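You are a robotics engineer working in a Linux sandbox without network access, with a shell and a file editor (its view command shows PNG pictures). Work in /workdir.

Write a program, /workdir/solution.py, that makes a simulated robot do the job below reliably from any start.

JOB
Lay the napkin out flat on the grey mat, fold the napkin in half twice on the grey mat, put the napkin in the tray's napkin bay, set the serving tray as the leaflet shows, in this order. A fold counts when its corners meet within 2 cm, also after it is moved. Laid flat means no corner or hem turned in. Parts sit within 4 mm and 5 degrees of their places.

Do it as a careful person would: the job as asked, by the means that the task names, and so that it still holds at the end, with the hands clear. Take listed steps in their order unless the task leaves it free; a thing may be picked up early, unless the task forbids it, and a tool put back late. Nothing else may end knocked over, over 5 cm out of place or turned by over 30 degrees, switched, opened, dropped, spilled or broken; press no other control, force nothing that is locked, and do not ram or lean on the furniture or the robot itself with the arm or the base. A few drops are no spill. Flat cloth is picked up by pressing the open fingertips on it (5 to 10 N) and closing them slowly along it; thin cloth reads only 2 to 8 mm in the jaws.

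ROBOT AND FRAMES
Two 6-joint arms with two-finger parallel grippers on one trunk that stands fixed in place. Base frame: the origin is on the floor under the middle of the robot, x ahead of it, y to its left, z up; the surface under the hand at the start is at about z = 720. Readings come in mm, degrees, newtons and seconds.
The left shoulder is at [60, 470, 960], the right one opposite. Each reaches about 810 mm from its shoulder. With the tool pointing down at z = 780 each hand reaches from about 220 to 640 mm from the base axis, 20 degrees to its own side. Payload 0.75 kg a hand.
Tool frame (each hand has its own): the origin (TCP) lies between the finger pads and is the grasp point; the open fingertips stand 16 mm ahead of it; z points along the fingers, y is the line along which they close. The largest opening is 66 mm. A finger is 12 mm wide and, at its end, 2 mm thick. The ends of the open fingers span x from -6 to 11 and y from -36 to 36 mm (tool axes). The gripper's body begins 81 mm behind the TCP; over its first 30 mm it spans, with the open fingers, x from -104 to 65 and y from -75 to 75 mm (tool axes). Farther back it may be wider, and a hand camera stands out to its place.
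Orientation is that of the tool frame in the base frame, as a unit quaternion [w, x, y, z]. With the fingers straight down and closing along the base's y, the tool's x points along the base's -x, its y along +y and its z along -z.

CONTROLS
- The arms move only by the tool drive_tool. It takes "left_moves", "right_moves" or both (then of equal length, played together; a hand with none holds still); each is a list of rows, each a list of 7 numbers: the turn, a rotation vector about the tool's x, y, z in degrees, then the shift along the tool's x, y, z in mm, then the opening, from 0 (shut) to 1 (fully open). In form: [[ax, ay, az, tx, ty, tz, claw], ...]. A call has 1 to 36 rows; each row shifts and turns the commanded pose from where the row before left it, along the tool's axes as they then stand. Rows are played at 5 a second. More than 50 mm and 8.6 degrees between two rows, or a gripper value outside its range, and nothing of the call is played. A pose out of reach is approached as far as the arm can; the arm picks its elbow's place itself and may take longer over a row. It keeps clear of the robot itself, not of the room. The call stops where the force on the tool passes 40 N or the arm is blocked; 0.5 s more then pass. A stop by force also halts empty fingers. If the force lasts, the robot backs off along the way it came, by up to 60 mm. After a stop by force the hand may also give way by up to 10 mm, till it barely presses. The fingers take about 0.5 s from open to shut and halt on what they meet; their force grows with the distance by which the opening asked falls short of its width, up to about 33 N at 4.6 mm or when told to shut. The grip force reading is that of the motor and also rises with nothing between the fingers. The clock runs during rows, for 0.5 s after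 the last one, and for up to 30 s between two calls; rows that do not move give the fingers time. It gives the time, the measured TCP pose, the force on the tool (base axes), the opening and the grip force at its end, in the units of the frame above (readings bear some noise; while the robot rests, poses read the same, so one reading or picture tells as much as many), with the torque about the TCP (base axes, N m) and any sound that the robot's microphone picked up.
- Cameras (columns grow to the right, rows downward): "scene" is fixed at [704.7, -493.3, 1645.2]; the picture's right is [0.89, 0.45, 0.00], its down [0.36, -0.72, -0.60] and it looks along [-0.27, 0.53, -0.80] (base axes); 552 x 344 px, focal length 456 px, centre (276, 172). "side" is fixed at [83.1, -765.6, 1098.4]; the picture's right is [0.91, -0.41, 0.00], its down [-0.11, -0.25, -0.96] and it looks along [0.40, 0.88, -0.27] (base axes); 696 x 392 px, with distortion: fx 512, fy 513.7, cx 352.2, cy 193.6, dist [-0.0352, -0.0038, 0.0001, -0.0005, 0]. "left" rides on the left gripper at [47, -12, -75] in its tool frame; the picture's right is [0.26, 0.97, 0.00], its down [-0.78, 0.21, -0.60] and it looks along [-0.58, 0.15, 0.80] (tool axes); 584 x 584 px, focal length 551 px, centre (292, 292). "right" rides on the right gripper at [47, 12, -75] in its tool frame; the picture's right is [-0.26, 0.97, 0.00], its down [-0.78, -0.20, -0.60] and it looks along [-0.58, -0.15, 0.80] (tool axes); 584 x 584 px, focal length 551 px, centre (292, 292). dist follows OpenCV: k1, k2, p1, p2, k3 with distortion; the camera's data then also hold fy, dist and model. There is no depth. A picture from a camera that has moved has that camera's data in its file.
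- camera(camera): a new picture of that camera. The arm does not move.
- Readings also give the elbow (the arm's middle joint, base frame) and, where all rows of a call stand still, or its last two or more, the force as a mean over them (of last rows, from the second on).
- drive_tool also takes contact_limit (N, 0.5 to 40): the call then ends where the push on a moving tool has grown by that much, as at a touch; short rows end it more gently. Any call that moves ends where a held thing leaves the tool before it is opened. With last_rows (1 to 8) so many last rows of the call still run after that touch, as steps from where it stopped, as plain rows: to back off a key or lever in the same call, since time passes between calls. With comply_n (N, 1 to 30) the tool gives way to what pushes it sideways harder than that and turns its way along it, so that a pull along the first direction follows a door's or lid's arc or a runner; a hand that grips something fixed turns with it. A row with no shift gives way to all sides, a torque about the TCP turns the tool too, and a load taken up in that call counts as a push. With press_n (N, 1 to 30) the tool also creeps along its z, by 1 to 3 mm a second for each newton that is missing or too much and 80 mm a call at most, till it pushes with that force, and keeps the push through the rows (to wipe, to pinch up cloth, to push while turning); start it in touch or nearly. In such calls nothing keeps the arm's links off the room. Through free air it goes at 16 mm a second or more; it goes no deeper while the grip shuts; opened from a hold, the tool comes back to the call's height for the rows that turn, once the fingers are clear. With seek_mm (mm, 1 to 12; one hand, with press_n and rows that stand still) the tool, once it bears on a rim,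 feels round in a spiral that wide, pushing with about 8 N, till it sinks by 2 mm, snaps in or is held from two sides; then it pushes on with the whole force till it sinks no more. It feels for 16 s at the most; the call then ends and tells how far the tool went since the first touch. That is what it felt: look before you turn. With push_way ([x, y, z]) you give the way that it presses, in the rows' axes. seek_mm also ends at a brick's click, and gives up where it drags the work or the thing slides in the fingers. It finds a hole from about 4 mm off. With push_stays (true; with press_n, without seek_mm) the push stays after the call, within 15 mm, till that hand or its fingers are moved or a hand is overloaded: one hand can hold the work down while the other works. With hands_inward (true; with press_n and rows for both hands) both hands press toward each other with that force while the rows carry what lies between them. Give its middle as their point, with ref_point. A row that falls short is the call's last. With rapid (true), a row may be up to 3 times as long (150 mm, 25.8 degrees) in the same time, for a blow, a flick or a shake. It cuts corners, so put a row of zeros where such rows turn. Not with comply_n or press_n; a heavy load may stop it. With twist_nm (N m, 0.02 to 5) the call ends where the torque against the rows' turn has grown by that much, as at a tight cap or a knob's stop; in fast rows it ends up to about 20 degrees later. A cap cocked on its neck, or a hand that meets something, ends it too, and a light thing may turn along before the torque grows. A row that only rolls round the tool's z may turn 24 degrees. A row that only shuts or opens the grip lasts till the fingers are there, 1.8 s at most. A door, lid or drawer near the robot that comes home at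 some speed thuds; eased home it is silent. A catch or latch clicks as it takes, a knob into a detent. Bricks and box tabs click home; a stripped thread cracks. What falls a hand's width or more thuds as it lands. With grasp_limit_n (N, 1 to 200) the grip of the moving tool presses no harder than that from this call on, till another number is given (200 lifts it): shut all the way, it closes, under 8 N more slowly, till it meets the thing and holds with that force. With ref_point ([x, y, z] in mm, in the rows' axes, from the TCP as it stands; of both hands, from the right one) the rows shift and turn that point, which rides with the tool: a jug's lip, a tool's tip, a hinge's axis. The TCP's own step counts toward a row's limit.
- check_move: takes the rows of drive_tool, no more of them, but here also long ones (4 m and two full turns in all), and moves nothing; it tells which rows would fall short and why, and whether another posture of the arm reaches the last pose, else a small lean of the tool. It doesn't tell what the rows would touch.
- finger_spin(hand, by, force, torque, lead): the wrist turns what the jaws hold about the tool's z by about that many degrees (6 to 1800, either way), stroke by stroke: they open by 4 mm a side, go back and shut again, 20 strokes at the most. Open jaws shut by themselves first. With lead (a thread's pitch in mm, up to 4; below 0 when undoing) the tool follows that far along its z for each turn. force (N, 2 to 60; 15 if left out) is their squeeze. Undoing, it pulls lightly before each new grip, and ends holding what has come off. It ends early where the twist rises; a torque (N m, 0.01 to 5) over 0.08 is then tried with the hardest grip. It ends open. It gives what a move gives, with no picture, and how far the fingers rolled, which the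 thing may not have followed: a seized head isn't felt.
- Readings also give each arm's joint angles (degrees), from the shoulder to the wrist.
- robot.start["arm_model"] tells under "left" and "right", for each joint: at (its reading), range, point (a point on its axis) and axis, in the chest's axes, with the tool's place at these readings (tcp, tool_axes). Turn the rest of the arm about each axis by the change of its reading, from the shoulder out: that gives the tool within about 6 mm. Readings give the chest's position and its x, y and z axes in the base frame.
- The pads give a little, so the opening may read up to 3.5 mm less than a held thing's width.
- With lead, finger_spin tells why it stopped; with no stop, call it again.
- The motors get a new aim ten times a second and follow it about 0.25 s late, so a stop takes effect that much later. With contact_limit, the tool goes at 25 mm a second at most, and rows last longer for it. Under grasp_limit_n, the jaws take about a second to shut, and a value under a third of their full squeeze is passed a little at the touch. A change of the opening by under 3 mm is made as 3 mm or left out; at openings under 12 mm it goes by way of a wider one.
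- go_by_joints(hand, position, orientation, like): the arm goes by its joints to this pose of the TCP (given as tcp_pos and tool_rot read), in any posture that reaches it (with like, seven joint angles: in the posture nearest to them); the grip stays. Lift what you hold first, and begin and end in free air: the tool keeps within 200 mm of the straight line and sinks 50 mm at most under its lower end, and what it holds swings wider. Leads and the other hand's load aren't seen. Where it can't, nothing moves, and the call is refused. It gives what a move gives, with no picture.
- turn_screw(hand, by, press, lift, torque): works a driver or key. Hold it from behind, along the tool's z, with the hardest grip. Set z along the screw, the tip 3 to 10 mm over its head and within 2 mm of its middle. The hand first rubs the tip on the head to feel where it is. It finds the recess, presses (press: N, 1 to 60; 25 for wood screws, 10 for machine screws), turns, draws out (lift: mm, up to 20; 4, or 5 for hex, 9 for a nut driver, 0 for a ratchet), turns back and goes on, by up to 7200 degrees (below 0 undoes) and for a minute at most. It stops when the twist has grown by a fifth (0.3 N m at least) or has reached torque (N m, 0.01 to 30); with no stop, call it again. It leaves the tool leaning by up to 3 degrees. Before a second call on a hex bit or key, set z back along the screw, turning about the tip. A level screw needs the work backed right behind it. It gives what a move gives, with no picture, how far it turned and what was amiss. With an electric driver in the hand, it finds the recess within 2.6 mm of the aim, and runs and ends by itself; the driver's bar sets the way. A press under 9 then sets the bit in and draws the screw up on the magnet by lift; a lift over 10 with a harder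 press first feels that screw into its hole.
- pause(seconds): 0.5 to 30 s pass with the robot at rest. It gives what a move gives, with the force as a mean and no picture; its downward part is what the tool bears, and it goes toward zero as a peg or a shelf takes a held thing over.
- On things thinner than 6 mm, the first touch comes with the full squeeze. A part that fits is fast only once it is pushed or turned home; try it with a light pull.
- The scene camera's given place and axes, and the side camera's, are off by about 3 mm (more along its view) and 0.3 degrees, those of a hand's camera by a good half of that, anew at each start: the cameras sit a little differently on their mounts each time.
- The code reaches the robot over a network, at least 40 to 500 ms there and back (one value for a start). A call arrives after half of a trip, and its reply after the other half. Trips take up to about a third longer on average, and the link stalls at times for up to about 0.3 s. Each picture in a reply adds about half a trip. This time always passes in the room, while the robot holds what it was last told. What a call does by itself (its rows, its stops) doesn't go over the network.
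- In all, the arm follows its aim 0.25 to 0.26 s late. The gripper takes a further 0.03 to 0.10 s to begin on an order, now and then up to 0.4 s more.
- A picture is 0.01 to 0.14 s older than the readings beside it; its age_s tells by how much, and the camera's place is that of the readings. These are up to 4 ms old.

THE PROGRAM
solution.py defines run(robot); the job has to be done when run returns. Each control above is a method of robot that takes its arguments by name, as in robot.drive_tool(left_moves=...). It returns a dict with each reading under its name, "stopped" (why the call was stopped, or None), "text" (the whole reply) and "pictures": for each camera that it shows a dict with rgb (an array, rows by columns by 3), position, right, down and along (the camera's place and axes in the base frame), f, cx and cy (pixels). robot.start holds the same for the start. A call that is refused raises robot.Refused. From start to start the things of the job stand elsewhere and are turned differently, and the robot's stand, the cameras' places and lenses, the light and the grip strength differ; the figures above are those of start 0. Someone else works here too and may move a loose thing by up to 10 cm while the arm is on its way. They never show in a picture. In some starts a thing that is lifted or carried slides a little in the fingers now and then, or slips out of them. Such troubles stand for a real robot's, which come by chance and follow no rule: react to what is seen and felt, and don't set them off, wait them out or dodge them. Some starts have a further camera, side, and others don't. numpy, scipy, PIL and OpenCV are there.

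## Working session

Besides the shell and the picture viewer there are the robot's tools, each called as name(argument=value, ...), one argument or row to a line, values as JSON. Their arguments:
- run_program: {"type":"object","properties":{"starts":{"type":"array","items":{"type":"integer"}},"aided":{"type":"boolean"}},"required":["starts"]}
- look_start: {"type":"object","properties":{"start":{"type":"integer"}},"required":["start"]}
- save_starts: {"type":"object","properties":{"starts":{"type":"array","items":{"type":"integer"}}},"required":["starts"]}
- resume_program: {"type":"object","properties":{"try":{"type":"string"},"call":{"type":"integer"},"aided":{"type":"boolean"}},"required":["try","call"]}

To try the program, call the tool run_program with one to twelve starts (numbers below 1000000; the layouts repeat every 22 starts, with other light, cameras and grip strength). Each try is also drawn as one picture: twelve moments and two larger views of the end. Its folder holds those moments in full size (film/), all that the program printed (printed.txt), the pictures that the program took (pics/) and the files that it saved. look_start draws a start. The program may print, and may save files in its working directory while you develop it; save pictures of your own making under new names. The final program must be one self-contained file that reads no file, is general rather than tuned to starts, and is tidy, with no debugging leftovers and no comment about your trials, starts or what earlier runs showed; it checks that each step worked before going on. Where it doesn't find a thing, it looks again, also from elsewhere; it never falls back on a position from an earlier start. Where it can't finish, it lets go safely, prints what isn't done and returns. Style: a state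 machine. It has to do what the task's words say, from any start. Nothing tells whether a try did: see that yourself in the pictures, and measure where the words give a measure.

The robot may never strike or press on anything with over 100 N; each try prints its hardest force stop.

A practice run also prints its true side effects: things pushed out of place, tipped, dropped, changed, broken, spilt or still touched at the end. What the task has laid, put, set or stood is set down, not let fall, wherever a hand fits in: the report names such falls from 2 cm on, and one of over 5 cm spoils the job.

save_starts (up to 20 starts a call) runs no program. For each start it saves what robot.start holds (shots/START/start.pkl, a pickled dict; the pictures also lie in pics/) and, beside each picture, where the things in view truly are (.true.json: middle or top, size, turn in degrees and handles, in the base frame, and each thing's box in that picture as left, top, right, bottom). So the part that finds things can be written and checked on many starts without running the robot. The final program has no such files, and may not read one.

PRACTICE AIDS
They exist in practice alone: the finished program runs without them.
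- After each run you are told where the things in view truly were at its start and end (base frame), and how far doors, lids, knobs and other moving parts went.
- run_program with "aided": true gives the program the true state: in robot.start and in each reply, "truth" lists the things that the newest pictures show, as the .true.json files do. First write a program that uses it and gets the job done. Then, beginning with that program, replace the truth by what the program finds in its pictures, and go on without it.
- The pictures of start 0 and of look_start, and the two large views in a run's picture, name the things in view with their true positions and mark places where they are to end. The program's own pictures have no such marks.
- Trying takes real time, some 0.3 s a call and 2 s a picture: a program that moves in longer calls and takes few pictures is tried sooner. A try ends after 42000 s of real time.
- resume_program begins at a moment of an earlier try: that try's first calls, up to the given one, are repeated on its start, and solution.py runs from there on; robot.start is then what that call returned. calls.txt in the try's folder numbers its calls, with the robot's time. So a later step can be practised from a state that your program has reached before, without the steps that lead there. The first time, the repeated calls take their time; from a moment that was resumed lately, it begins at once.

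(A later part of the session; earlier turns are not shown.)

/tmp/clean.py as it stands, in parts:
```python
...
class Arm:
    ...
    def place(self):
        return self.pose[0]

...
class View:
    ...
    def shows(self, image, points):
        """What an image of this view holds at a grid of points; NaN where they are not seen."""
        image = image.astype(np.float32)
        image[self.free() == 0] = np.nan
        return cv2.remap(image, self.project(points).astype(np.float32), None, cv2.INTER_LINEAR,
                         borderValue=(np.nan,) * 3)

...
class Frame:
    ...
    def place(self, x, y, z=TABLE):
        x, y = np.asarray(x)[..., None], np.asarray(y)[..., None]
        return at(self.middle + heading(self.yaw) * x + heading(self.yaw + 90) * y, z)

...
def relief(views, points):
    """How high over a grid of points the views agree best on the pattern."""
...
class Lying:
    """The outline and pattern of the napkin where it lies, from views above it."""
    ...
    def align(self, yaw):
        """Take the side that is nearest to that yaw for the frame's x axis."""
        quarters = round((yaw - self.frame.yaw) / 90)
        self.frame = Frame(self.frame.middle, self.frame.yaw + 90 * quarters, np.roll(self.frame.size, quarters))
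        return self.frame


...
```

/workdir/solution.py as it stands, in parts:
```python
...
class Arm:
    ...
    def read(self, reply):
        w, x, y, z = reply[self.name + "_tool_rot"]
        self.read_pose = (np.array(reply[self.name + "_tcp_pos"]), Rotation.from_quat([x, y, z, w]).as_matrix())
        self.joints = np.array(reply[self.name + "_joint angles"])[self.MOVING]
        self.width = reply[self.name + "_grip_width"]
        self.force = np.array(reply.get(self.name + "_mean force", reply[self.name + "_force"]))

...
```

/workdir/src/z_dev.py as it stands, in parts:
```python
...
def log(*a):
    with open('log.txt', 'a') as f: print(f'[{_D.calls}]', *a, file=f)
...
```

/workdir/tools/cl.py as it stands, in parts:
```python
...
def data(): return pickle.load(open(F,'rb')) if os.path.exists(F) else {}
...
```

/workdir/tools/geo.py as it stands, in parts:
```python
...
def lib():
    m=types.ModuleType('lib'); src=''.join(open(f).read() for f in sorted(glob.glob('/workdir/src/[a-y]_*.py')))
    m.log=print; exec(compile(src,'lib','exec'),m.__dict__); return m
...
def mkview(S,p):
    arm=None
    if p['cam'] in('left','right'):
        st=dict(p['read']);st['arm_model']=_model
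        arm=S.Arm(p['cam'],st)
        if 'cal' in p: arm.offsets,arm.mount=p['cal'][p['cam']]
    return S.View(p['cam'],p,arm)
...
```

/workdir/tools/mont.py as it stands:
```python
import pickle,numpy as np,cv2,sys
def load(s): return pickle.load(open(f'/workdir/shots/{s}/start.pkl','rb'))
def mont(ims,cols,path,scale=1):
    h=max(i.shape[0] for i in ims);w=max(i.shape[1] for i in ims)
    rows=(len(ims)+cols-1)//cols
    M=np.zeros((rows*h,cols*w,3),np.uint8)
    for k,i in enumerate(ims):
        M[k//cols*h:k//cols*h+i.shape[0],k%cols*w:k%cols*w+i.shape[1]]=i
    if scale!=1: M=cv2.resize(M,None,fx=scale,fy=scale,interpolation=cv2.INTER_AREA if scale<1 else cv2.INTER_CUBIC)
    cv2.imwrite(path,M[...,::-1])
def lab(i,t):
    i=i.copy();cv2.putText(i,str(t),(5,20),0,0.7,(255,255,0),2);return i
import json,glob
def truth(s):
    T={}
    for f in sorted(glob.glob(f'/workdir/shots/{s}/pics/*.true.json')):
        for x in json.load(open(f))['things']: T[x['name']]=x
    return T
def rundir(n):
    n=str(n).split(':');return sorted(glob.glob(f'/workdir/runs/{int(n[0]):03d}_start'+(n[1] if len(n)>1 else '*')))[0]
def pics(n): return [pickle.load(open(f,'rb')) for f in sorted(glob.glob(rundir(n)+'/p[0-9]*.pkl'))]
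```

```bash
cd /workdir; cat tools/stw.py; cat tools/ph3.py; cd tools; python3 ph3.py "221" | cut -c1-220; for r in 219 220 221; do echo run $r; python3 stw.py $r | cut -c1-200; done
```

```text
import sys,glob,re,numpy as np
np.set_printoptions(linewidth=200)
for r in sys.argv[1].split():
  for d in sorted(glob.glob(f'/workdir/runs/{r}_start*')):
    L=open(d+'/log.txt').read().split('\n');out=[];last=None
    for i,l in enumerate(L):
        if 'rel end' in l or 'rel pinched' in l or 'rel s_' in l:
            c=np.array(eval(l.split('(crease,way,up)')[1]));s=f"{l.split()[2]} u{c[:,1]} v{c[:,0]}".replace('  ',' ').replace('[ ','[')
            if out: out.append(s)
            last=s
        if '== stow' in l: out=[d.split('/')[-1],last]
        if out and ('scoop w' in l or '!!' in l): out.append(l.split(']',1)[1].strip()[:30])
        if out and ' in NAP' in l:
            c=np.array(eval(l.split('NAP')[1].split('open')[0]));c=c-c.mean(0);out.append(f"in y{c[:,1].round().astype(int)}".replace('  ',' '))
        if out and ('bay margin' in l or '!!' in l): print(' | '.join(out));out=[]
import sys;sys.path.insert(0,'/workdir/tools')
from geo import *
import warnings;warnings.simplefilter('ignore')
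S=lib();S.log=lambda *a:None;n=np.linalg.norm
import geo
def arm(p,name='left'):
    st=dict(p['read']);st['arm_model']=geo._model;a=S.Arm(name,st);a.offsets,a.mount=p['cal'][name];a.read(st) if hasattr(a,'read') else None;return a
rows=[]
for r in sys.argv[1].split():
  for d in sorted(glob.glob(f'/workdir/runs/{r}_start*')):
    no=int(d.split('start')[1]);o=[]
    for p in pics(f'{r}:{no}'):
        if p['cam']!='scene' or p['state'] not in('mark_hem','pinch_hem','fold_first'): continue
        a=arm(p);c=np.array(tr(p,'napkin')['own_corners'],float);y=a.pose[1][:,1];y=y*np.sign(y[0]);t=np.degrees(np.arcsin(y[2]))
        if p['state']=='mark_hem':
            k=np.argsort(c[:,0]);near,far=k[:2],k[2:];near=near[np.argsort(c[near,1])];far=far[np.argsort(c[far,1])];o=[no]
        o.append(f"{p['tag'][:4]} t{t:.1f} d{n(c[far[1]]-a.tips)-n(c[near[1]]-a.tips):.0f}"+(f" F{a.force[2]:.0f} z{a.tips[2]-720:.0f}" if p['state']=='pinch_hem' else f" w{a.width:.1f} s{n(c[far[1]]-a.tips)+n(c[near[1]]-a.tips):.0f}" if p['tag']=='hang' else ''))
        if p['tag']=='free':
            u=c[near[1]]-c[near[0]];b=np.cross(u/n(u),[0,0,1]);rows.append(((c[far[1]]-c[near[1]])@b,o[:-1]))
for x,o in sorted(rows,key=lambda r:r[0]): print(f'{x:.0f}',*o,sep=' | ')
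-5 | 425 | pinc t-0.4 d-31 | pinc t-0.0 d-16 F8 z-3 | hang t26.7 d-7 w1.6 s334 | laid t-0.8 d-3
-2 | 431 | pinc t-0.0 d3 | pinc t0.1 d6 F9 z3 | hang t26.7 d-6 w2.1 s350 | laid t-0.4 d-0
-1 | 432 | pinc t0.0 d-15 | pinc t0.2 d-5 F8 z3 | hang t26.7 d-5 w2.2 s348 | laid t0.3 d-0
2 | 428 | pinc t0.0 d-4 | pinc t0.3 d1 F9 z1 | hang t26.7 d-2 w2.3 s342 | laid t-0.6 d3
2 | 428 | pinc t0.0 d-4 | pinc t0.5 d-3 F8 z1 | hang t26.7 d-6 w2.3 s342 | laid t-0.2 d3
7 | 427 | pinc t0.0 d-1 | pinc t0.5 d-3 F8 z-4 | hang t26.6 d-9 w1.8 s326 | laid t-0.2 d6
15 | 419 | pinc t0.4 d4 | pinc t-0.1 d7 F8 z0 | hang t26.3 d9 w2.2 s327 | laid t-1.3 d15
17 | 424 | pinc t-0.0 d-22 | pinc t0.2 d-27 F10 z4 | hang t26.7 d8 w2.0 s335 | laid t-0.3 d18
22 | 434 | pinc t0.5 d-5 | pinc t-0.3 d-2 F10 z-1 | hang t26.4 d10 w2.2 s321 | laid t-1.0 d23
31 | 435 | pinc t-0.5 d-3 | pinc t0.1 d-8 F12 z1 | hang t26.7 d14 w1.9 s323 | laid t0.1 d27
36 | 420 | pinc t0.1 d18 | pinc t0.2 d12 F8 z1 | hang t26.6 d15 w2.2 s317 | laid t-0.7 d35
run 219
219_start322 | end u[-3 -8 4 6] v[6  3 -14  4] | scoop w 4.1 | pinched u[-3 -8 5 6] v[6  3 -14  4] | in y[ 0 -2 2 2] | end u[0 -3 0 3] v[5  1 -10  4]
219_start383 | end u[-2 -12 15 -1] v[-2 9 -7 1] | scoop w 2.3 | pinched u[-3 -12 15  0] v[-2 9 -7 0] | in y[ 0 -10 13 -4] | end u[0 -9 13 -3] v[-3 9 -7 2]
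run 220
220_start186 | end u[3 0 -7 4] v[0 1 -2 2] | scoop w 0.0 | !! stow the fingers did not ge
220_start186 | end u[3 0 -6 4] v[0 0 -2 1] | scoop w 1.6 | !! stow the fingers did not ge
220_start186 | end u[5  2 -11  5] v[-2 -2 4 0] | scoop w 2.4 | pinched u[5  2 -12  5] v[-2 -2 4 0] | in y[ 8 10 -24  6] | end u[7  8 -22  6] v[-4 -4 10 -2]
220_start392 | end u[-2 1 1 1] v[2 -13  3  8] | scoop w 2.4 | pinched u[-3 1 0 2] v[2 -13  3  8] | in y[ 0 0 -2 3] | end u[-1 2 -2 1] v[2 -13  3  8]
220_start393 | end u[-3 5 -8 5] v[12 12 -2 -22] | scoop w 2.5 | pinched u[-3 5 -8 5] v[12 12 -2 -22] | in y[-2 2 -8 8] | end u[-1 4 -8 5] v[11 14 -2 -23]
220_start394 | end u[-2 -6 5 3] v[-1 -1 -3 5] | scoop w 3.0 | pinched u[-2 -6 5 3] v[-1 -1 -3 5] | in y[ 0 -1 0 0] | end u[0 -2 0 1] v[-3 -3 0 5]
220_start395 | end u[2 -2 0 -1] v[7 -3 -3 -1] | scoop w 2.4 | pinched u[2 -2 0 -1] v[7 -2 -3 -1] | in y[2 0 0 0] | end u[2 0 -1 0] v[5 -5 -1 0]
220_start396 | end u[4 -11  1  6] v[4 -20  7  8] | scoop w 0.0 | !! stow the fingers did not ge
220_start396 | end u[5 -11  1  5] v[5 -20  7  8] | scoop w 2.2 | pinched u[4 -8 -2 6] v[4 -21  8  8] | in y[ 16  8 -16 -8] | end u[18  2 -14 -5] v[2 -21 10  9]
220_start400 | end u[6 -8 0 1] v[-6 3 -1 5] | scoop w 2.8 | pinched u[6 -8 0 1] v[-6 3 -1 5] | in y[ 6 -7 -1 1] | end u[6 -7 -1 1] v[-6 0 1 5]
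220_start401 | end u[13 15 -17 -11] v[0 -1 4 -2] | scoop w 2.9 | pinched u[13 15 -16 -11] v[0 -1 4 -2] | in y[ 15 16 -18 -13] | end u[15 16 -18 -13] v[-2 -2 6 -2]
220_start408 | end u[-3  9  8 -14] v[8 -2 -14  7] | scoop w 2.2 | pinched u[-3  9  8 -14] v[8 -2 -14  7] | in y[-3 6 4 -8] | end u[-2 7 3 -8] v[6 -1 -7 3]
run 221
221_start419 | end u[2 -2 -2 2] v[2 -7 2 3] | scoop w 11.1 | pinched u[2 -2 -2 2] v[2 -7 2 3] | in y[ 4  4 -10  4] | end u[4  3 -10  4] v[1 -8 5 2]
221_start420 | end u[2 8 0 -9] v[8  8  8 -24] | scoop w 2.7 | pinched u[2 8 0 -9] v[8  8  8 -24] | in y[ 4  6  0 -10] | end u[3 6 0 -9] v[8  8  9 -24]
221_start425 | end u[1 -7 3 3] v[-2 1 -2 3] | scoop w 2.7 | pinched u[1 -7 3 3] v[-3 1 -1 3] | in y[ 2 -4 1 1] | end u[1 -4 2 1] v[-3 0 0 3]
221_start427 | end u[2 -2 1 -1] v[9 4 -5 -8] | scoop w 1.9 | !! stow the fingers did not ge
221_start427 | end u[2 -1 1 -2] v[9 4 -5 -8] | scoop w 2.1 | !! stow the fingers did not ge
221_start427 | end u[2 -1 1 -2] v[9 4 -5 -8] | scoop w 2.2 | pinched u[2 -1 1 -2] v[9 4 -5 -8] | in y[ 11 10 -12 -9] | end u[11 10 -12 -9] v[3 -2 -3 2]
221_start428 | end u[4 0 1 -6] v[7 -7 -6 6] | scoop w 2.7 | pinched u[4 1 2 -6] v[7 -6 -5 5] | in y[ 2 1 1 -5] | end u[3 0 1 -4] v[6 -6 -5 4]
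221_start431 | end u[3 -1 -5 3] v[-6 -3 3 5] | scoop w 2.6 | pinched u[3 -1 -5 3] v[-6 -3 3 5] | in y[ 1 16 -11 -5] | end u[1 16 -11 -5] v[-3 -5 3 5]
221_start432 | end u[3 -3 -4 4] v[0 2 0 -2] | scoop w 2.0 | !! stow the fingers did not ge
221_start432 | end u[3 -3 -4 4] v[0 3 0 -2] | scoop w 2.2 | pinched u[3 -3 -5 4] v[0 3 0 -2] | in y[ 14  9 -16 -7] | end u[13  9 -16 -7] v[-1 1 1 -1]
```

```bash
cd /workdir; cat src/d_cloth_sight.py
```

```text
# ------------------------------------------------------- seeing the napkin

NAPKIN = 372.0      # length of a hem
CHECK = NAPKIN / 12.5   # period of its pattern


def redness(rgb):
    r, g, b = np.moveaxis(rgb / (rgb.sum(-1, keepdims=True) + 40), -1, 0)
    return r - g - 1.6 * np.abs(g - b - 0.004) - np.maximum(g - b - 0.025, 0)


def checks(red):
    """The red checks of the napkin and the pink ones that adjoin them."""
    pink = cv2.morphologyEx((red > 0.028).astype(np.uint8), cv2.MORPH_OPEN, disc(3))
    strong = cv2.morphologyEx((red > 0.085).astype(np.uint8), cv2.MORPH_OPEN, disc(3))
    _, labels = cv2.connectedComponents(pink)
    return np.isin(labels, np.unique(labels[(strong > 0) & (pink > 0)])).astype(np.uint8)


def outline_in(view, distance):
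    """Where a picture shows the napkin (1), something else (0) or nothing that can be told (-1)."""
    per_mm = view.focal[0] / distance
    mask = cv2.morphologyEx(checks(redness(balanced(view))), cv2.MORPH_CLOSE, disc(24 * per_mm))
    mask = cv2.dilate(mask, disc(6 * per_mm)).astype(np.int8)
    mask[view.free() == 0] = -1
    return mask


def sample(image, pixels, outside):
    u = np.round(pixels).astype(int)
    inside = (u >= 0).all(-1) & (u < image.shape[1::-1]).all(-1)
    return np.where(inside, image[np.where(inside, u[..., 1], 0), np.where(inside, u[..., 0], 0)], outside)


def red_stripe(view, spot, way):
    """How far that way from a spot the middle of the nearest red stripe lies."""
    steps, rows = np.arange(-44.0, 45.0), np.arange(-30.0, 31.0, 2)[:, None]
    red = view.shows(redness(balanced(view)), spot + rows[..., None] * np.cross(way, UP) + steps[:, None] * way)
    weights = np.isfinite(red) * np.cos(steps / 90 * np.pi) ** 2 * np.cos(rows / 64 * np.pi) + 1e-9
    red = np.clip(np.nan_to_num(red), 0, 0.25)
    wave = ((red - np.average(red, 1, weights, keepdims=True)) * weights).sum(0) @ np.exp(-2j * np.pi / CHECK * steps)
    return -CHECK * np.angle(wave) / (2 * np.pi)


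def arch_mouth(view, spot, way):
    """The shadow under an arch in a hem that runs across that way, close by the spot."""
    points = spot + np.arange(-26.0, 17.0)[:, None, None] * way + np.arange(-28.0, 29.0)[:, None] * np.cross(way, UP)
    light = cv2.GaussianBlur(np.nan_to_num(view.shows(view.rgb[..., 0], points), nan=255), (0, 0), 3)
    log('   mouth', points.reshape(-1, 3)[light.argmin()] - spot, round(light.min() / np.median(light[0]), 2))  #D
    if light.min() > 0.8 * np.median(light[0]):
        raise Trouble("the hem did not rise")
    return points.reshape(-1, 3)[light.argmin()]


def relief(views, points):
    """How high over a grid of points the views agree best on the pattern."""
    images, heights, misfits = [np.log(balanced(view) + 20) for view in views], np.arange(-4.0, 40), []
    with warnings.catch_warnings(action="ignore"):
        for height in heights:
            layers = np.array([view.shows(image, points + height * UP) for view, image in zip(views, images)])
            layers -= np.nanmean(layers + 0 * layers.sum(0), (1, 2), keepdims=True)
            misfits.append(cv2.GaussianBlur(np.fmin(np.sqrt(np.nanvar(layers, 0, ddof=1).sum(-1)), 0.3), (0, 0), 2))
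    return ndimage.median_filter(heights[np.argmin(misfits, 0)], 5)


class Hanging:
    """The lower end of the hanging napkin, carved out by its outlines in several views."""

    def __init__(self, views, grip):
        self.views = views
        self.masks = [outline_in(view, norm(view.eye[:2] - grip[:2])) for view in views]
        span = np.arange(-170, 171, 4.0)
        grid = np.stack(np.meshgrid(grip[0] + span, grip[1] + span, np.arange(max(grip[2] - 600, TABLE + 40), grip[2] - 80, 4.0),
                                    indexing="ij"), -1)
        votes = np.array([sample(mask, view.project(grid), -1) for view, mask in zip(views, self.masks)])
        labels, _ = ndimage.label((votes != 0).all(0) & ((votes > 0).sum(0) >= 2), np.ones((3, 3, 3)))
        sizes = np.bincount(labels.ravel(), minlength=2)[1:]
        log('   voxels', sorted(sizes)[-3:])  #D
        if sizes.max() < 200:
            raise Trouble("the napkin is not seen hanging from the hand")
        self.tip = self.lowest(grid[np.isin(labels, 1 + np.flatnonzero(sizes > 0.05 * sizes.max()))])
        # Seen edge-on, the very tip is too thin to show, so one view may miss it.
        self.tip = self.lowest(grid[(norm(grid - self.tip) < 38) & ((votes > 0).sum(0) >= 2)])
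        self.sure = all(sample(mask, view.project(self.tip - 12 * UP), -1) >= 0 for view, mask in zip(views, self.masks))

    @staticmethod
    def lowest(points):
        points = points[points[:, 2] < points[:, 2].min() + 3]
        return points[np.argmin(norm(points - np.median(points, 0)))] + UP

    def section(self, height):
        """The middle of the napkin that far above its tip, and the way from there to one of its hems."""
        middle = self.tip
        for level in np.linspace(0, height, int(height / 6) + 1)[1:]:
            middle = at(middle, self.tip[2] + level)
            acrosses, middles, halves = [], [], []
            steps = np.arange(-level * 1.5 - 15, level * 1.5 + 15)
            for view, mask in zip(self.views, self.masks):
                across = unit(np.cross(UP, middle - view.eye))
                runs, count = ndimage.label(sample(mask, view.project(middle + steps[:, None] * across), -1) > 0)
                if count:
                    run = steps[runs == runs[runs > 0][np.argmin(np.abs(steps[runs > 0]))]]
                    acrosses.append(across[:2])
                    middles.append(run.mean())
                    halves.append(max(np.ptp(run) / 2 - 3, 0))
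            if len(acrosses) < 2:
                raise Trouble("the napkin's tip is not seen clearly")
            middle = middle + at(np.linalg.lstsq(acrosses, middles, rcond=None)[0], 0)
        ways = np.array([heading(a) for a in range(0, 180, 3)])
        shares = np.abs(ways[:, :2] @ np.transpose(acrosses))
        lengths = np.minimum(shares @ halves / (shares ** 2).sum(1), 1.1 * height)
        best = np.argmin(norm(shares * lengths[:, None] - halves))
        return middle, ways[best] * lengths[best]


class Lying:
    """The outline and pattern of the napkin where it lies, from views above it."""

    def __init__(self, views, level=TABLE + 1):
        self.level, points = level, plan(level)
        images = [balanced(view) for view in views]
        self.red = mosaic(views, map(redness, images), points)
        pink, strong = (cv2.morphologyEx((self.red > least).astype(np.uint8), cv2.MORPH_OPEN, disc(3))
                        for least in (0.026, 0.085))
        pink &= cv2.dilate(strong, disc(44 / CELL))
        labels, _ = ndimage.label(cv2.morphologyEx(pink, cv2.MORPH_CLOSE, disc(34 / CELL)))
        sizes = np.bincount(labels.ravel(), minlength=2)[1:] * CELL ** 2
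        if sizes.max() < 0.04 * NAPKIN ** 2:
            raise Trouble("the napkin is not seen")
        self.mask = self.with_white_checks(labels == 1 + sizes.argmax(), mosaic(views, [rgb.min(-1) for rgb in images], points))
        self.share = self.mask.sum() * CELL ** 2 / NAPKIN ** 2
        self.points = points[self.mask]
        self.outline = points[self.mask & ~ndimage.binary_erosion(self.mask)]
        self.hidden = points[self.mask & ndimage.binary_dilation(np.isnan(self.red), iterations=3)]
        middle, size, yaw = cv2.minAreaRect(self.outline[:, :2].astype(np.float32))
        self.frame = Frame(middle, wrap(yaw, 90), np.array(size if abs(wrap(yaw, 180)) < 45 else size[::-1]) + CELL)

    @staticmethod
    def with_white_checks(mask, light):
        """Add the light patches on the border of the coloured checks, unless they reach far out as the table does."""
        gap = ndimage.distance_transform_edt(~mask) * CELL
        ground = smoothed(np.where((gap > 14) & (gap < 30), light, np.nan), 10)
        patches, _ = ndimage.label((gap > 0) & (light > 1.3 * ground) & (light > 0.5 * np.nanpercentile(light[mask], 80)))
        mask = mask | ~np.isin(patches, [0, *np.unique(patches[gap > 20])])
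        labels, _ = ndimage.label(cv2.morphologyEx(mask.astype(np.uint8), cv2.MORPH_OPEN, disc(3)))
        return ndimage.binary_fill_holes(labels == 1 + np.bincount(labels.ravel())[1:].argmax())

    def depth(self, spots):
        """How far inside the outline the spots lie."""
        cells = np.moveaxis(np.asarray(spots)[..., :2] - PLAN_CORNER, -1, 0) / CELL
        return ndimage.map_coordinates(ndimage.distance_transform_edt(self.mask) * CELL, cells.reshape(2, -1), order=1)

    def stripes(self, spot, yaws, reach=36.0):
        """Strength and phase, as complex numbers, of the stripes that cross each yaw round a spot."""
        offsets, red = self.points - at(spot, self.level), np.nan_to_num(np.clip(self.red[self.mask], 0, 0.25))
        near = norm(offsets) < reach
        if not near.any():
            raise Trouble("the napkin lies out of shape")
        weights = np.cos(norm(offsets[near]) / reach * np.pi / 2)
        red = (red[near] - np.average(red[near], weights=weights)) * weights / weights.sum()
        return np.exp(-2j * np.pi / CHECK * np.array([heading(yaw) for yaw in yaws]) @ offsets[near].T) @ red

    def threads(self, spot, yaws, reach=36.0):
        """That one of the yaws along which the threads run round a spot."""
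        return yaws[np.argmax(np.abs(self.stripes(spot, yaws, reach)) + np.abs(self.stripes(spot, yaws + 90, reach)))]

    def extent(self, spot, yaw):
        """The length along the thread through a spot that runs about that way, and how far past a red stripe's middle it ends."""
        yaw = self.threads(spot, yaw + np.arange(-12, 12.1, 0.5), 44)
        runs, sides = Frame(spot, yaw, self.frame.size).own(self.points).T
        lanes = [runs[np.abs(sides - side) < 1.5] for side in range(-15, 16, 3)]
        near, far = np.median([(lane.min(initial=0), lane.max(initial=0)) for lane in lanes], 0)
        return far - near, far + CHECK * np.angle(self.stripes(spot, [yaw], 44)[0]) / (2 * np.pi)

    def corner(self, outward):
        """The corner that points about that way: its place, the ways of its hems and how much is cut off it."""
        point = self.outline[np.argmax(self.outline @ heading(outward))]
        near = self.points[norm(self.points - point) < 50]
        yaw = self.threads(near.mean(0), bearing(near.mean(0) - point) - 45 + np.arange(-30.0, 31.0))
        hems = heading([yaw, yaw + 90])
        place = at((np.min(near @ hems.T, 0) - CELL / 2) @ hems, self.level)
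        return place, hems, norm(self.outline - place).min()

    def has_like_hems(self, corner, hems):
        """Whether both hems of a corner run along stripes of the same colour."""
        first, second = self.stripes(corner + hems.sum(0) * 46, bearing(-hems), 44)
        return abs(np.angle(first / second)) < 1.1

    def corners(self):
        """What corner() tells, for all four in the order of the frame's."""
        return [np.array(values) for values in zip(*[self.corner(self.frame.yaw + angle) for angle in (-135, -45, 45, 135)])]

    def hem(self, outward):
        """A point for each millimetre of the hem that faces that way, from its right end on."""
        first, last = (self.corner(outward + angle)[0] for angle in (-55, 55))
        along = unit(last - first)
        out = np.cross(along, UP)
        runs, rises = (self.outline - first) @ along, (self.outline - first) @ out
        steps = np.arange(30, norm(last - first) - 25, 15)
        knots = np.array([first, *(first + along * step + out * rises[np.abs(runs - step) < 4].max() for step in steps), last])
        done = np.concatenate([[0], np.cumsum(norm(np.diff(knots, axis=0)))])
        return np.stack([np.interp(np.arange(done[-1]), done, column) for column in knots.T], -1)

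    def align(self, yaw):
        """Take the side that is nearest to that yaw for the frame's x axis."""
        quarters = round((yaw - self.frame.yaw) / 90)
        self.frame = Frame(self.frame.middle, self.frame.yaw + 90 * quarters, np.roll(self.frame.size, quarters))
        return self.frame


class Layers:
    """The folded napkin's corner that lies ahead in its frame and to that side, seen from close above.

    The top layer's corner is found by its checks; reds tells which of its two hems run along red stripes.
    """

    def __init__(self, view, napkin, side, reds):
        frame, red, steps, fits = napkin.frame, redness(balanced(view)), np.arange(-110.0, 30), []
        wave = np.clip(3 * np.cos((np.arange(-44, -1) + 2.5) / CHECK * 2 * np.pi), -1, 1)
        rows, columns = (0.5 + wave * (0.5 if is_red else -0.5) for is_red in reds)
        pattern = (0.07 * np.add.outer(rows, columns) + 0.09 * np.outer(rows, columns)).astype(np.float32)
        for yaw in frame.yaw + np.arange(-10, 11, 2):
            points = Frame(frame.place(*frame.size / 2 * [1, side]), yaw, frame.size).place(steps[:, None], side * steps, napkin.level)
            image = np.nan_to_num(view.shows(red, points))
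            scores = cv2.matchTemplate(image[40:118, 40:118], pattern, cv2.TM_CCOEFF_NORMED)
            cell = np.unravel_index(np.argmax(scores + 0.002 * np.indices(scores.shape).sum(0)), scores.shape)
            fits.append((scores[cell], np.add(cell, 84), image, points))
        self.fit, (row, column), image, points = max(fits, key=lambda fit: fit[0])
        pink = cv2.morphologyEx((image > 0.028).astype(np.uint8), cv2.MORPH_OPEN, np.ones((2, 2)))
        ends = [np.percentile((lanes * np.arange(len(steps))).max(1), 80) for lanes in (pink.T[column - 40:column], pink[row - 40:row])]
        self.corner, self.bare = points[row, column], np.maximum(np.subtract(ends, (row, column)) - 1, 0)
```

```bash
cd /workdir; python3 - <<'E'
import glob,re,hashlib
seen={}
for f in sorted(glob.glob('runs/*/solution.py')):
    s=open(f).read()
    for m in re.finditer(r'\n( *)def (stow\w*|take_square\w*)\(.*?(?=\n\1def |\n\S)',s,re.S):
        t=m.group(0);k=hashlib.md5(t.encode()).hexdigest()
        if k not in seen:
            seen[k]=1
            L=[l.strip()[:170] for l in t.split('\n') if re.search(r'body\.(pinch|scoop|nip|arch|touch|clamp|bear)|take_edge|"""',l)]
            key=tuple(L)
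            if key not in seen: seen[key]=1; print(f.split('/')[1],*L,sep='\n     ')
E
```

```text
124_start6
     """Take the folded napkin by its fold and draw it over the tray's rim into the bay."""
     body.pinch(left, spot, left.standing(spot, frame.yaw), O('open3', 56), 2, within=4)
177_start19
     """Take the folded napkin by its fold and draw it over the tray's rim into the bay, as far as the hand reaches."""
     body.pinch(arm, spot, arm.standing(spot, frame.yaw - 90), 56, 2, within=4)
214_start44
     """Take the folded napkin by its fold and draw it over the tray's rim into the bay, as far as the hand reaches."""
     body.scoop(left, edge + UP, way, 14)
     body.nip(left, edge + way * 14 + 3 * UP, left.standing(edge, frame.yaw - 90), 50)
     body.pinch(left, edge + way * 16, left.standing(edge, frame.yaw - 90), 56, 2, within=4)
216_start102
     """Take the folded napkin by its fold and draw it over the tray's rim into the bay, as far as the hand reaches."""
     body.scoop(left, edge + UP, way, 14)
218_start176
     """Take the folded napkin by its fold and draw it over the tray's rim into the bay, as far as the hand reaches."""
     body.scoop(left, edge - 0.5 * UP, way, 18, 55)
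     self.take_edge(at(edge, CLOTH), way, 12, 2.15)
219_start309
     """Take the folded napkin by its fold and draw it over the tray's rim into the bay, as far as the hand reaches."""
     body.scoop(left, edge - 0.5 * UP, way, 18, 55)
     self.take_edge(at(edge, CLOTH), way, 18, 55, 2.15)
221_start419
     """Take the folded napkin by its fold and draw it over the tray's rim into the bay, as far as the hand reaches."""
     body.scoop(left, edge - 0.5 * UP, way, 18, 55)
```

```bash
cd /workdir; grep -h -A7 "== pinch_hem" runs/221_start{425,431,432,428,427,419,424,434,435,420}/log.txt | grep -E "corners|line off| pinch " | cut -c1-130; sed -n 1,60p tools/geo.py
```

```text
[246]    corners [704.2 358.2 721. ] [369.5 453.4 721. ] 371
[248]    line off 2.6 1.0
[255]    pinch [540.5 433.9 717.2] tips [ 1.3 -0.5 -0.2] w 1.6 F [-4.6  0.2  8.5]
[245]    corners [716.5 347.  721. ] [375.  412.6 721. ] 375
[247]    line off -4.6 -2.7
[265]    pinch [545.1 420.6 722.9] tips [-0.7  0.7 -0.1] w 2.3 F [ 2.6 -0.1  8.8]
[251]    corners [691.9 391.5 721. ] [339.4 379.2 721. ] 374
[253]    line off -4.2 3.0
[265]    pinch [512.  423.8 722.6] tips [ 1.9 -0.   0. ] w 2.4 F [0.4 0.1 7.8]
[195]    corners [635.7 428.1 721. ] [331.5 493.3 721. ] 319
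[204]    corners [691.4 364.  721. ] [346.  486.3 721. ] 378
[206]    line off -6.8 2.8
[499]    corners [635.3 419.7 721. ] [359.4 487.4 721. ] 286
[508]    corners [625.2 418.  721. ] [260.6 427.8 721. ] 379
[510]    line off -5.2 3.7
[199]    corners [684.1 378.5 721. ] [339.  364.9 721. ] 371
[201]    line off -4.9 4.6
[208]    pinch [511.9 417.1 716.8] tips [ 1.4 -0.5 -0.5] w 1.9 F [-4.5  0.4  7.7]
[192]    corners [663.5 380.  721. ] [318.  448.9 721. ] 377
[194]    line off -4.9 7.1
[212]    pinch [502.  458.6 720.3] tips [ 0.9  0.2 -0. ] w 2.4 F [-3.9 -0.1  8.5]
[223]    corners [696.3 367.6 721. ] [349.8 443.9 721. ] 382
[225]    line off -11.1 6.4
[237]    pinch [534.5 455.1 724.5] tips [-0.3  0.4 -0.3] w 3.2 F [-1.9  0.1  9.8]
[226]    corners [670.8 348.1 721. ] [347.1 448.8 721. ] 368
[228]    line off -4.5 8.2
[240]    pinch [525.7 446.5 718.8] tips [-0.1 -0.1 -0.1] w 2.2 F [-5.8  0.3 10.3]
[591]    corners [676.3 354.2 721. ] [346.9 453.6 721. ] 372
[593]    line off -6.0 2.8
[611]    pinch [527.2 451.3 719.1] tips [ 0.5  0.5 -0.1] w 2.4 F [-4.3  0.1  7.1]
[320]    corners [653.2 367.6 721. ] [327.5 473.3 721. ] 371
[322]    line off -7.9 5.8
[328]    pinch [507.9 466.8 720.6] tips [ 0.2 -0.1  0.1] w 4.6 F [-0.9  0.  12. ]
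[409]    corners [666.7 412.  721. ] [319.9 434.  721. ] 372
[411]    line off -4.7 6.2
[417]    pinch [498.5 468.2 721.1] tips [ 1.9 -0.  -0. ] w 2.2 F [ 0.3 -0.2  8.2]
import sys;sys.path.insert(0,'/workdir/tools')
import os;os.path.exists("/workdir/view/m.png") and os.remove("/workdir/view/m.png")
from mont import *
from scipy.spatial.transform import Rotation as Rot
from scipy.optimize import least_squares
np.set_printoptions(suppress=True,precision=2,linewidth=200)
def camR(p):
    R=np.array([p['right'],p['down'],p['along']]).T
    u,_,vt=np.linalg.svd(R); return u@vt
def proj(p,X,R=None,C=None):
    R=camR(p) if R is None else R; C=p['position'] if C is None else C
    c=(np.atleast_2d(X)-C)@R
    x=c[:,:2]/c[:,2:]
    if 'dist' in p:
        k=p['dist'];r2=(x**2).sum(1,keepdims=True);x=x*(1+k[0]*r2+k[1]*r2**2)
    return x*[p['f'],p.get('fy',p['f'])]+[p['cx'],p['cy']]
def circ(c,r,n=40):
    a=np.linspace(0,2*np.pi,n);return np.c_[c[0]+r*np.cos(a),c[1]+r*np.sin(a),np.full(n,c[2])]
def trayT(t):
    a=np.radians(t['yaw']+90);R=np.array([[np.cos(a),-np.sin(a),0],[np.sin(a),np.cos(a),0],[0,0,1]])
    return lambda X:np.atleast_2d(X)@R.T+[t['centre'][0],t['centre'][1],0]
def draw(im,p,X,col=(0,255,255),R=None,C=None,s=1):
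    R_=camR(p) if R is None else R; C_=p['position'] if C is None else C
    if (((X-C_)@R_)[:,2]<10).any(): return
    u=proj(p,X,R,C)
    cv2.polylines(im,[np.round((u*s-0.5)*16).astype(np.int32)],False,col,1,cv2.LINE_AA,4)
def overlay(p,T,R=None,C=None):
    im=p['rgb'].copy();f=trayT(T['serving tray'])
    rect=np.array([[-165,-135,740],[165,-135,740],[165,135,740],[-165,135,740],[-165,-135,740.]])
    for i in range(4): draw(im,p,f(np.linspace(rect[i],rect[i+1],2)),R=R,C=C)
    for k,r,z in [('salt pot',22,766),('oregano pot',22,766),('pepper pot',22,766),('oil cruet',11,815),('blue lid',22,728),('green lid',22,728),('black lid',22,728),('yellow stopper',11.5,744)]:
        draw(im,p,circ([*T[k]['centre'][:2],z],r),R=R,C=C)
    return im
def ortho(p,x0,x1,y0,y1,z,res=1.0,f=None,R=None,C=None):
    xs=np.arange(x1,x0,-res);ys=np.arange(y1,y0,-res)
    X=np.stack([*np.meshgrid(xs,ys,indexing='ij'),np.full((len(xs),len(ys)),float(z))],-1).reshape(-1,3)
    if f: X=f(X)
    u=(proj(p,X,R,C)-0.5).reshape(len(xs),len(ys),2).astype(np.float32)
    return cv2.remap(p['rgb'],u[...,0],u[...,1],cv2.INTER_CUBIC)
def grid(im,x1,y1,res,step=50):
    im=im.copy()
    for x in np.arange(np.floor(x1/step)*step,x1-im.shape[0]*res,-step):
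        r=int((x1-x)/res);cv2.line(im,(0,r),(12,r),(0,255,255),1);cv2.putText(im,str(int(x)),(14,r+4),0,0.4,(0,255,255),1)
    for y in np.arange(np.floor(y1/step)*step,y1-im.shape[1]*res,-step):
        r=int((y1-y)/res);cv2.line(im,(r,0),(r,12),(0,255,255),1);cv2.putText(im,str(int(y)),(r-10,24),0,0.4,(0,255,255),1)
    return im
import types
def lib():
    m=types.ModuleType('lib'); src=''.join(open(f).read() for f in sorted(glob.glob('/workdir/src/[a-y]_*.py')))
    m.log=print; exec(compile(src,'lib','exec'),m.__dict__); return m
_model=load(0)['arm_model']
def mkview(S,p):
    arm=None
    if p['cam'] in('left','right'):
        st=dict(p['read']);st['arm_model']=_model
        arm=S.Arm(p['cam'],st)
        if 'cal' in p: arm.offsets,arm.mount=p['cal'][p['cam']]
    return S.View(p['cam'],p,arm)
def tr(p,name):
    for t in p['truth'] or []:
```

```bash
cd /workdir; sed -n 60,100p tools/geo.py; sed -n 1,40p tools/mont.py; grep -n "class Frame" -A32 src/*.py | cut -d- -f3- | head -50; grep -n "class View" -A45 src/a_core.py | cut -d- -f2-
```

```text
    for t in p['truth'] or []:
        if t['name']==name: return t
def marked(S,p):
    v=mkview(S,p);im=p['rgb'].copy();n=tr(p,'napkin')
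    if n:
        for k,u in enumerate(v.project(np.array(n['own_corners']))):
            if abs(u).max()<3000:
                cv2.circle(im,tuple(int(x) for x in u),6,(0,255,255),1);cv2.putText(im,str(k),(int(u[0])+7,int(u[1])),0,0.5,(0,255,255),1)
    return im
def vortho(v,x0,x1,y0,y1,z=721,res=1.0):
    xs=np.arange(x1,x0,-res);ys=np.arange(y1,y0,-res)
    X=np.stack([*np.meshgrid(xs,ys,indexing='ij'),np.full((len(xs),len(ys)),float(z))],-1)
    u=v.project(X).astype(np.float32)
    return cv2.remap(v.rgb,u[...,0],u[...,1],cv2.INTER_CUBIC)
def topview(S,p,box=(250,750,0,600),res=1.0):
    im=grid(vortho(mkview(S,p),*box,721,res),box[1],box[3],res);n=tr(p,'napkin')
    if n:
        for k,c in enumerate(n['own_corners']):
            u=(int((box[3]-c[1])/res),int((box[1]-c[0])/res));cv2.circle(im,u,4,(0,255,255),1);cv2.putText(im,str(k),(u[0]+5,u[1]),0,0.5,(0,255,255),1)
    return im
import re
def survey(S,s,run=101):
    P=pics(f'{run}:{s}'); txt=open(rundir(f'{run}:{s}')+'/printed.txt').read(); L=[l for l in txt.splitlines() if l.startswith('[')]
    cal={n:[np.array(json.loads(x)) for x in re.findall(r'\[.*?\]',l)] for n,l in zip(('left','right'),L)}
    T={}
    for p in P:
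        p['cal']=cal
        for t in p['truth']: T[t['name']]=t
    return [mkview(S,p) for p in P if p['cam']!='scene'],T
import pickle,numpy as np,cv2,sys
def load(s): return pickle.load(open(f'/workdir/shots/{s}/start.pkl','rb'))
def mont(ims,cols,path,scale=1):
    h=max(i.shape[0] for i in ims);w=max(i.shape[1] for i in ims)
    rows=(len(ims)+cols-1)//cols
    M=np.zeros((rows*h,cols*w,3),np.uint8)
    for k,i in enumerate(ims):
        M[k//cols*h:k//cols*h+i.shape[0],k%cols*w:k%cols*w+i.shape[1]]=i
    if scale!=1: M=cv2.resize(M,None,fx=scale,fy=scale,interpolation=cv2.INTER_AREA if scale<1 else cv2.INTER_CUBIC)
    cv2.imwrite(path,M[...,::-1])
def lab(i,t):
    i=i.copy();cv2.putText(i,str(t),(5,20),0,0.7,(255,255,0),2);return i
import json,glob
def truth(s):
    T={}
    for f in sorted(glob.glob(f'/workdir/shots/{s}/pics/*.true.json')):
        for x in json.load(open(f))['things']: T[x['name']]=x
    return T
def rundir(n):
    n=str(n).split(':');return sorted(glob.glob(f'/workdir/runs/{int(n[0]):03d}_start'+(n[1] if len(n)>1 else '*')))[0]
def pics(n): return [pickle.load(open(f,'rb')) for f in sorted(glob.glob(rundir(n)+'/p[0-9]*.pkl'))]
src/c_plan.py:44:class Frame:
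    """A rectangle on the table, or an array of them."""

    def __init__(self, middle, yaw, size):
        self.middle, self.yaw, self.size = at(middle, TABLE), yaw, np.asarray(size)

    def place(self, x, y, z=TABLE):
        x, y = np.asarray(x)[..., None], np.asarray(y)[..., None]
        return at(self.middle + heading(self.yaw) * x + heading(self.yaw + 90) * y, z)

    def own(self, points):
        return ((np.asarray(points) - self.middle) @ turn(0, 0, self.yaw))[..., :2]

    def margin(self, points):
        """How far the points lie inside the rectangle."""
        return (self.size / 2 - np.abs(self.own(points))).min(-1)

    @property
    def corners(self):
        return np.stack([self.place(*(self.size / 2 * signs)) for signs in ([-1, -1], [1, -1], [1, 1], [-1, 1])], -2)

    @property
    def outline(self):
        return np.concatenate(np.linspace(self.corners, np.roll(self.corners, 1, -2), 8, endpoint=False), -2)

    @classmethod
    def found(cls, evidence, size, yaws):
        """The rectangle of that size whose border has the most evidence inside and the least outside."""
        known = np.isfinite(evidence)
        evidence = np.where(known, evidence, np.mean(evidence[known])).astype(np.float32)
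        reach = int(norm(size) / 2 / CELL) + 8
        offsets = np.dstack([*np.indices((2 * reach + 1,) * 2) - reach, np.zeros((2 * reach + 1,) * 2)]) * CELL
        fits = []
344:class View:
    """A picture with its camera; a hand camera's place follows the arm's calibration."""

    def __init__(self, name, picture, arm=None):
        self.name, self.arm, self.rgb = name, arm, np.asarray(picture["rgb"])
        self.focal = np.array([picture["f"], picture.get("fy", picture["f"])])
        self.centre = np.array([picture["cx"], picture["cy"]])
        self.bulge = np.array(picture.get("dist", [0.0, 0.0]))[:2]
        u, _, v = np.linalg.svd(np.array([picture["right"], picture["down"], picture["along"]]).T)
        self.given = (np.array(picture["position"], float), u @ v)
        self.joints = arm.joints if arm else None
        self.width = arm.width if arm else None
        self.locate()

    def located(self, offsets, mount):
        p, R = self.given
        shift, change = self.arm.error(self.joints, offsets)
        return shift + change @ (p + R @ mount[3:]), change @ R @ turn(mount[:3])

    def locate(self):
        self.eye, self.axes = self.located(self.arm.offsets, self.arm.mount) if self.arm else self.given

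    def project(self, points):
        """Pixel indices of points; those behind the camera land far outside."""
        c = (np.asarray(points, float) - self.eye) @ self.axes
        x = np.where(c[..., 2:] > 1, c[..., :2] / np.maximum(c[..., 2:], 1), 50.0)
        r2 = np.minimum((x ** 2).sum(-1, keepdims=True), 1.5)
        return x * (1 + self.bulge[0] * r2 + self.bulge[1] * r2 ** 2) * self.focal + self.centre - 0.5

    def own_rays(self, pixels):
        x = seen = (np.asarray(pixels, float) + 0.5 - self.centre) / self.focal
        for _ in range(4):
            r2 = (x ** 2).sum(-1, keepdims=True)
            x = seen / (1 + self.bulge[0] * r2 + self.bulge[1] * r2 ** 2)
        return unit(np.concatenate([x, np.ones_like(x[..., :1])], -1))

    def on_level(self, pixels, z):
        rays = self.own_rays(pixels) @ self.axes.T
        return self.eye + rays * ((z - self.eye[2]) / np.minimum(rays[..., 2:], -1e-3))

    def shows(self, image, points):
        """What an image of this view holds at a grid of points; NaN where they are not seen."""
        image = image.astype(np.float32)
        image[self.free() == 0] = np.nan
        return cv2.remap(image, self.project(points).astype(np.float32), None, cv2.INTER_LINEAR,
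                         borderValue=(np.nan,) * 3)
```

```bash
cd /workdir/tools; cat > apx.py <<'E'
from geo import *
import warnings;warnings.simplefilter('ignore')
S=lib();S.log=lambda *a:None
ims=[];data=[]
for r in sys.argv[1].split():
  for d in sorted(glob.glob(f'/workdir/runs/{r}_start*')):
    no=int(d.split('start')[1]);L=open(d+'/log.txt').read().split('\n')
    idx=[i for i,l in enumerate(L) if '== stow' in l]
    if not idx: continue
    i=idx[0];call=int(L[i].split(']')[0][1:]);w=[l for l in L[i:] if 'scoop w' in l];toe=[l for l in L[i:] if ' toe ' in l]
    if not w: continue
    P=[p for p in pics(f'{r}:{no}') if p['tag']=='stereo' and p['calls']<=call][-4:]
    V=[mkview(S,p) for p in P];sq=S.Lying(V+V[-1:]*3,725);f=sq.align(90)
    steps=np.arange(-20,60,2.);vs=np.arange(-100,101,2.)
    H=S.relief(V,f.place(steps-f.size[0]/2,vs[:,None],720))
    print(r,no,w[0].split()[-1],toe[0].split('toe')[1],np.median(H[46:55],0).astype(int)[4:].tolist())
    data.append((r,no,w[0].split()[-1],H))
    rgb=np.nan_to_num(V[-1].shows(V[-1].rgb,f.place(np.arange(-20,60,.5)-f.size[0]/2,np.arange(-100,102,.5)[:,None],725))).astype(np.uint8)
    h=cv2.applyColorMap(np.clip((cv2.resize(H,None,fx=4,fy=4,interpolation=0)-np.median(H[:,-8:])+5)*10,0,255).astype(np.uint8),cv2.COLORMAP_JET)[...,::-1]
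    ims.append(lab(np.hstack([rgb,h]),f'{no} {w[0].split()[-1]}'))
mont(ims,6,'/workdir/view/m.png',0.85)
E
python3 apx.py "219 220 221"
```

```text
219 322 4.1  [-0.7 14.9  0.4] [11, 10, 9, 9, 9, 9, 13, 14, 14, 14, 14, 14, 14, 14, 13, 13, 13, 12, 11, 9, 8, 7, 7, 7, 6, 5, 4, 4, 4, 3, 3, 3, 3, 3, 3, 3]
219 383 2.3  [ 4.2 16.   0.2] [7, 6, 5, 4, 3, 3, 3, 4, 8, 9, 10, 11, 12, 13, 14, 14, 14, 14, 14, 14, 13, 9, 8, 7, 7, 5, 3, 2, 0, 0, -1, -1, -1, -1, -1, -1]
220 186 0.0  [ 1.6 15.8  0.8] [27, 36, 36, 36, 17, 2, 2, 2, 2, 2, 3, 3, 3, 4, 4, 4, 4, 3, 3, 3, 3, 3, 3, 2, 2, 2, 2, 2, 2, 2, 2, 2, 2, 2, 2, 2]
220 392 2.4  [-0.4 16.8  0.3] [19, 13, 11, 10, 10, 10, 10, 11, 11, 11, 12, 12, 12, 12, 12, 11, 11, 10, 10, 10, 9, 9, 8, 8, 8, 7, 7, 7, 7, 6, 5, 5, 5, 5, 5, 5]
220 393 2.5  [ 2.7 -1.4 -0.2] [11, 9, 8, 8, 8, 11, 12, 12, 12, 13, 14, 15, 15, 16, 16, 16, 16, 15, 15, 14, 13, 12, 8, 7, 5, 4, 4, 3, 2, 2, 2, 2, 1, 1, 1, 1]
220 394 3.0  [ 5.9 13.1  1.3] [9, 7, 7, 7, 7, 7, 11, 15, 16, 17, 17, 17, 17, 17, 16, 15, 14, 14, 14, 13, 12, 8, 7, 7, 7, 6, 6, 6, 6, 6, 6, 6, 6, 5, 5, 5]
220 395 2.4  [ 4.1 12.3  1.3] [15, 13, 10, 10, 10, 10, 10, 11, 11, 11, 13, 15, 15, 16, 16, 16, 16, 15, 15, 14, 14, 13, 11, 10, 9, 7, 7, 6, 6, 5, 5, 5, 5, 5, 5, 5]
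220 396 0.0  [ 3.4 -5.1 -0.2] [11, 10, 6, 5, 5, 5, 5, 5, 5, 6, 6, 7, 7, 8, 8, 8, 8, 8, 8, 7, 7, 7, 7, 7, 6, 6, 5, 5, 5, 5, 5, 5, 4, 4, 4, 4]
220 400 2.8  [3.8 8.4 0.8] [4, 4, 4, 5, 5, 5, 10, 10, 11, 11, 11, 11, 11, 11, 11, 11, 11, 11, 10, 8, 7, 7, 7, 6, 5, 4, 3, 3, 3, 2, 2, 2, 2, 2, 2, 2]
220 401 2.9  [-1.5  9.5  0.6] [3, 3, 3, 4, 5, 5, 6, 6, 7, 8, 9, 9, 10, 10, 10, 10, 10, 10, 9, 8, 7, 6, 5, 5, 4, 4, 3, 3, 3, 3, 3, 3, 3, 3, 3, 3]
220 408 2.2  [ 9.6 13.2  5.2] [6, 8, 8, 8, 9, 13, 14, 16, 16, 18, 18, 19, 19, 19, 19, 19, 18, 18, 17, 17, 14, 12, 11, 11, 10, 10, 8, 7, 6, 5, 5, 5, 5, 6, 6, 6]
221 419 11.1  [ 4.7 11.7 -0.6] [23, 28, 26, 20, 14, 5, 4, 4, 4, 4, 5, 5, 6, 7, 8, 8, 8, 8, 8, 7, 7, 6, 6, 5, 4, 4, 3, 3, 3, 3, 3, 2, 2, 2, 1, 1]
221 420 2.7  [ 5.7 12.6  0.1] [3, 3, 3, 3, 3, 3, 4, 7, 8, 9, 10, 10, 10, 10, 10, 10, 10, 9, 9, 9, 8, 8, 7, 7, 6, 6, 5, 3, 3, 3, 3, 3, 3, 4, 4, 4]
221 425 2.7  [ 7.4 18.8  1.2] [6, 5, 4, 5, 5, 7, 7, 12, 13, 13, 13, 13, 12, 11, 10, 9, 9, 8, 8, 7, 4, 4, 3, 3, 3, 2, 2, 1, 1, 1, 0, 0, 0, 0, 0, 0]
221 427 1.9  [ 7.9 16.5  1.5] [-1, -2, -2, -3, -3, -2, -2, -1, 0, 2, 2, 3, 3, 3, 3, 3, 3, 3, 3, 2, 2, 2, 2, 1, 1, 0, -1, -1, -1, -1, -2, -2, -2, -2, -2, -2]
221 428 2.7  [ 0.2 16.5  0.9] [13, 11, 10, 9, 9, 9, 9, 9, 9, 10, 10, 11, 12, 12, 13, 12, 12, 12, 11, 10, 10, 9, 9, 9, 8, 5, 3, 3, 3, 3, 3, 3, 3, 3, 3, 3]
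221 431 2.6  [ 3.5 15.1  2.1] [15, 15, 10, 4, 4, 4, 4, 4, 4, 5, 5, 5, 6, 6, 6, 6, 6, 6, 6, 6, 6, 6, 6, 6, 6, 6, 5, 5, 5, 5, 5, 5, 5, 5, 5, 5]
221 432 2.0  [ 0.1 16.3  1.3] [39, 39, 39, 39, 39, 33, 3, 3, 3, 4, 5, 6, 6, 6, 6, 6, 6, 6, 6, 6, 5, 5, 4, 4, 3, 3, 3, 3, 3, 3, 3, 3, 3, 3, 4, 4]
```

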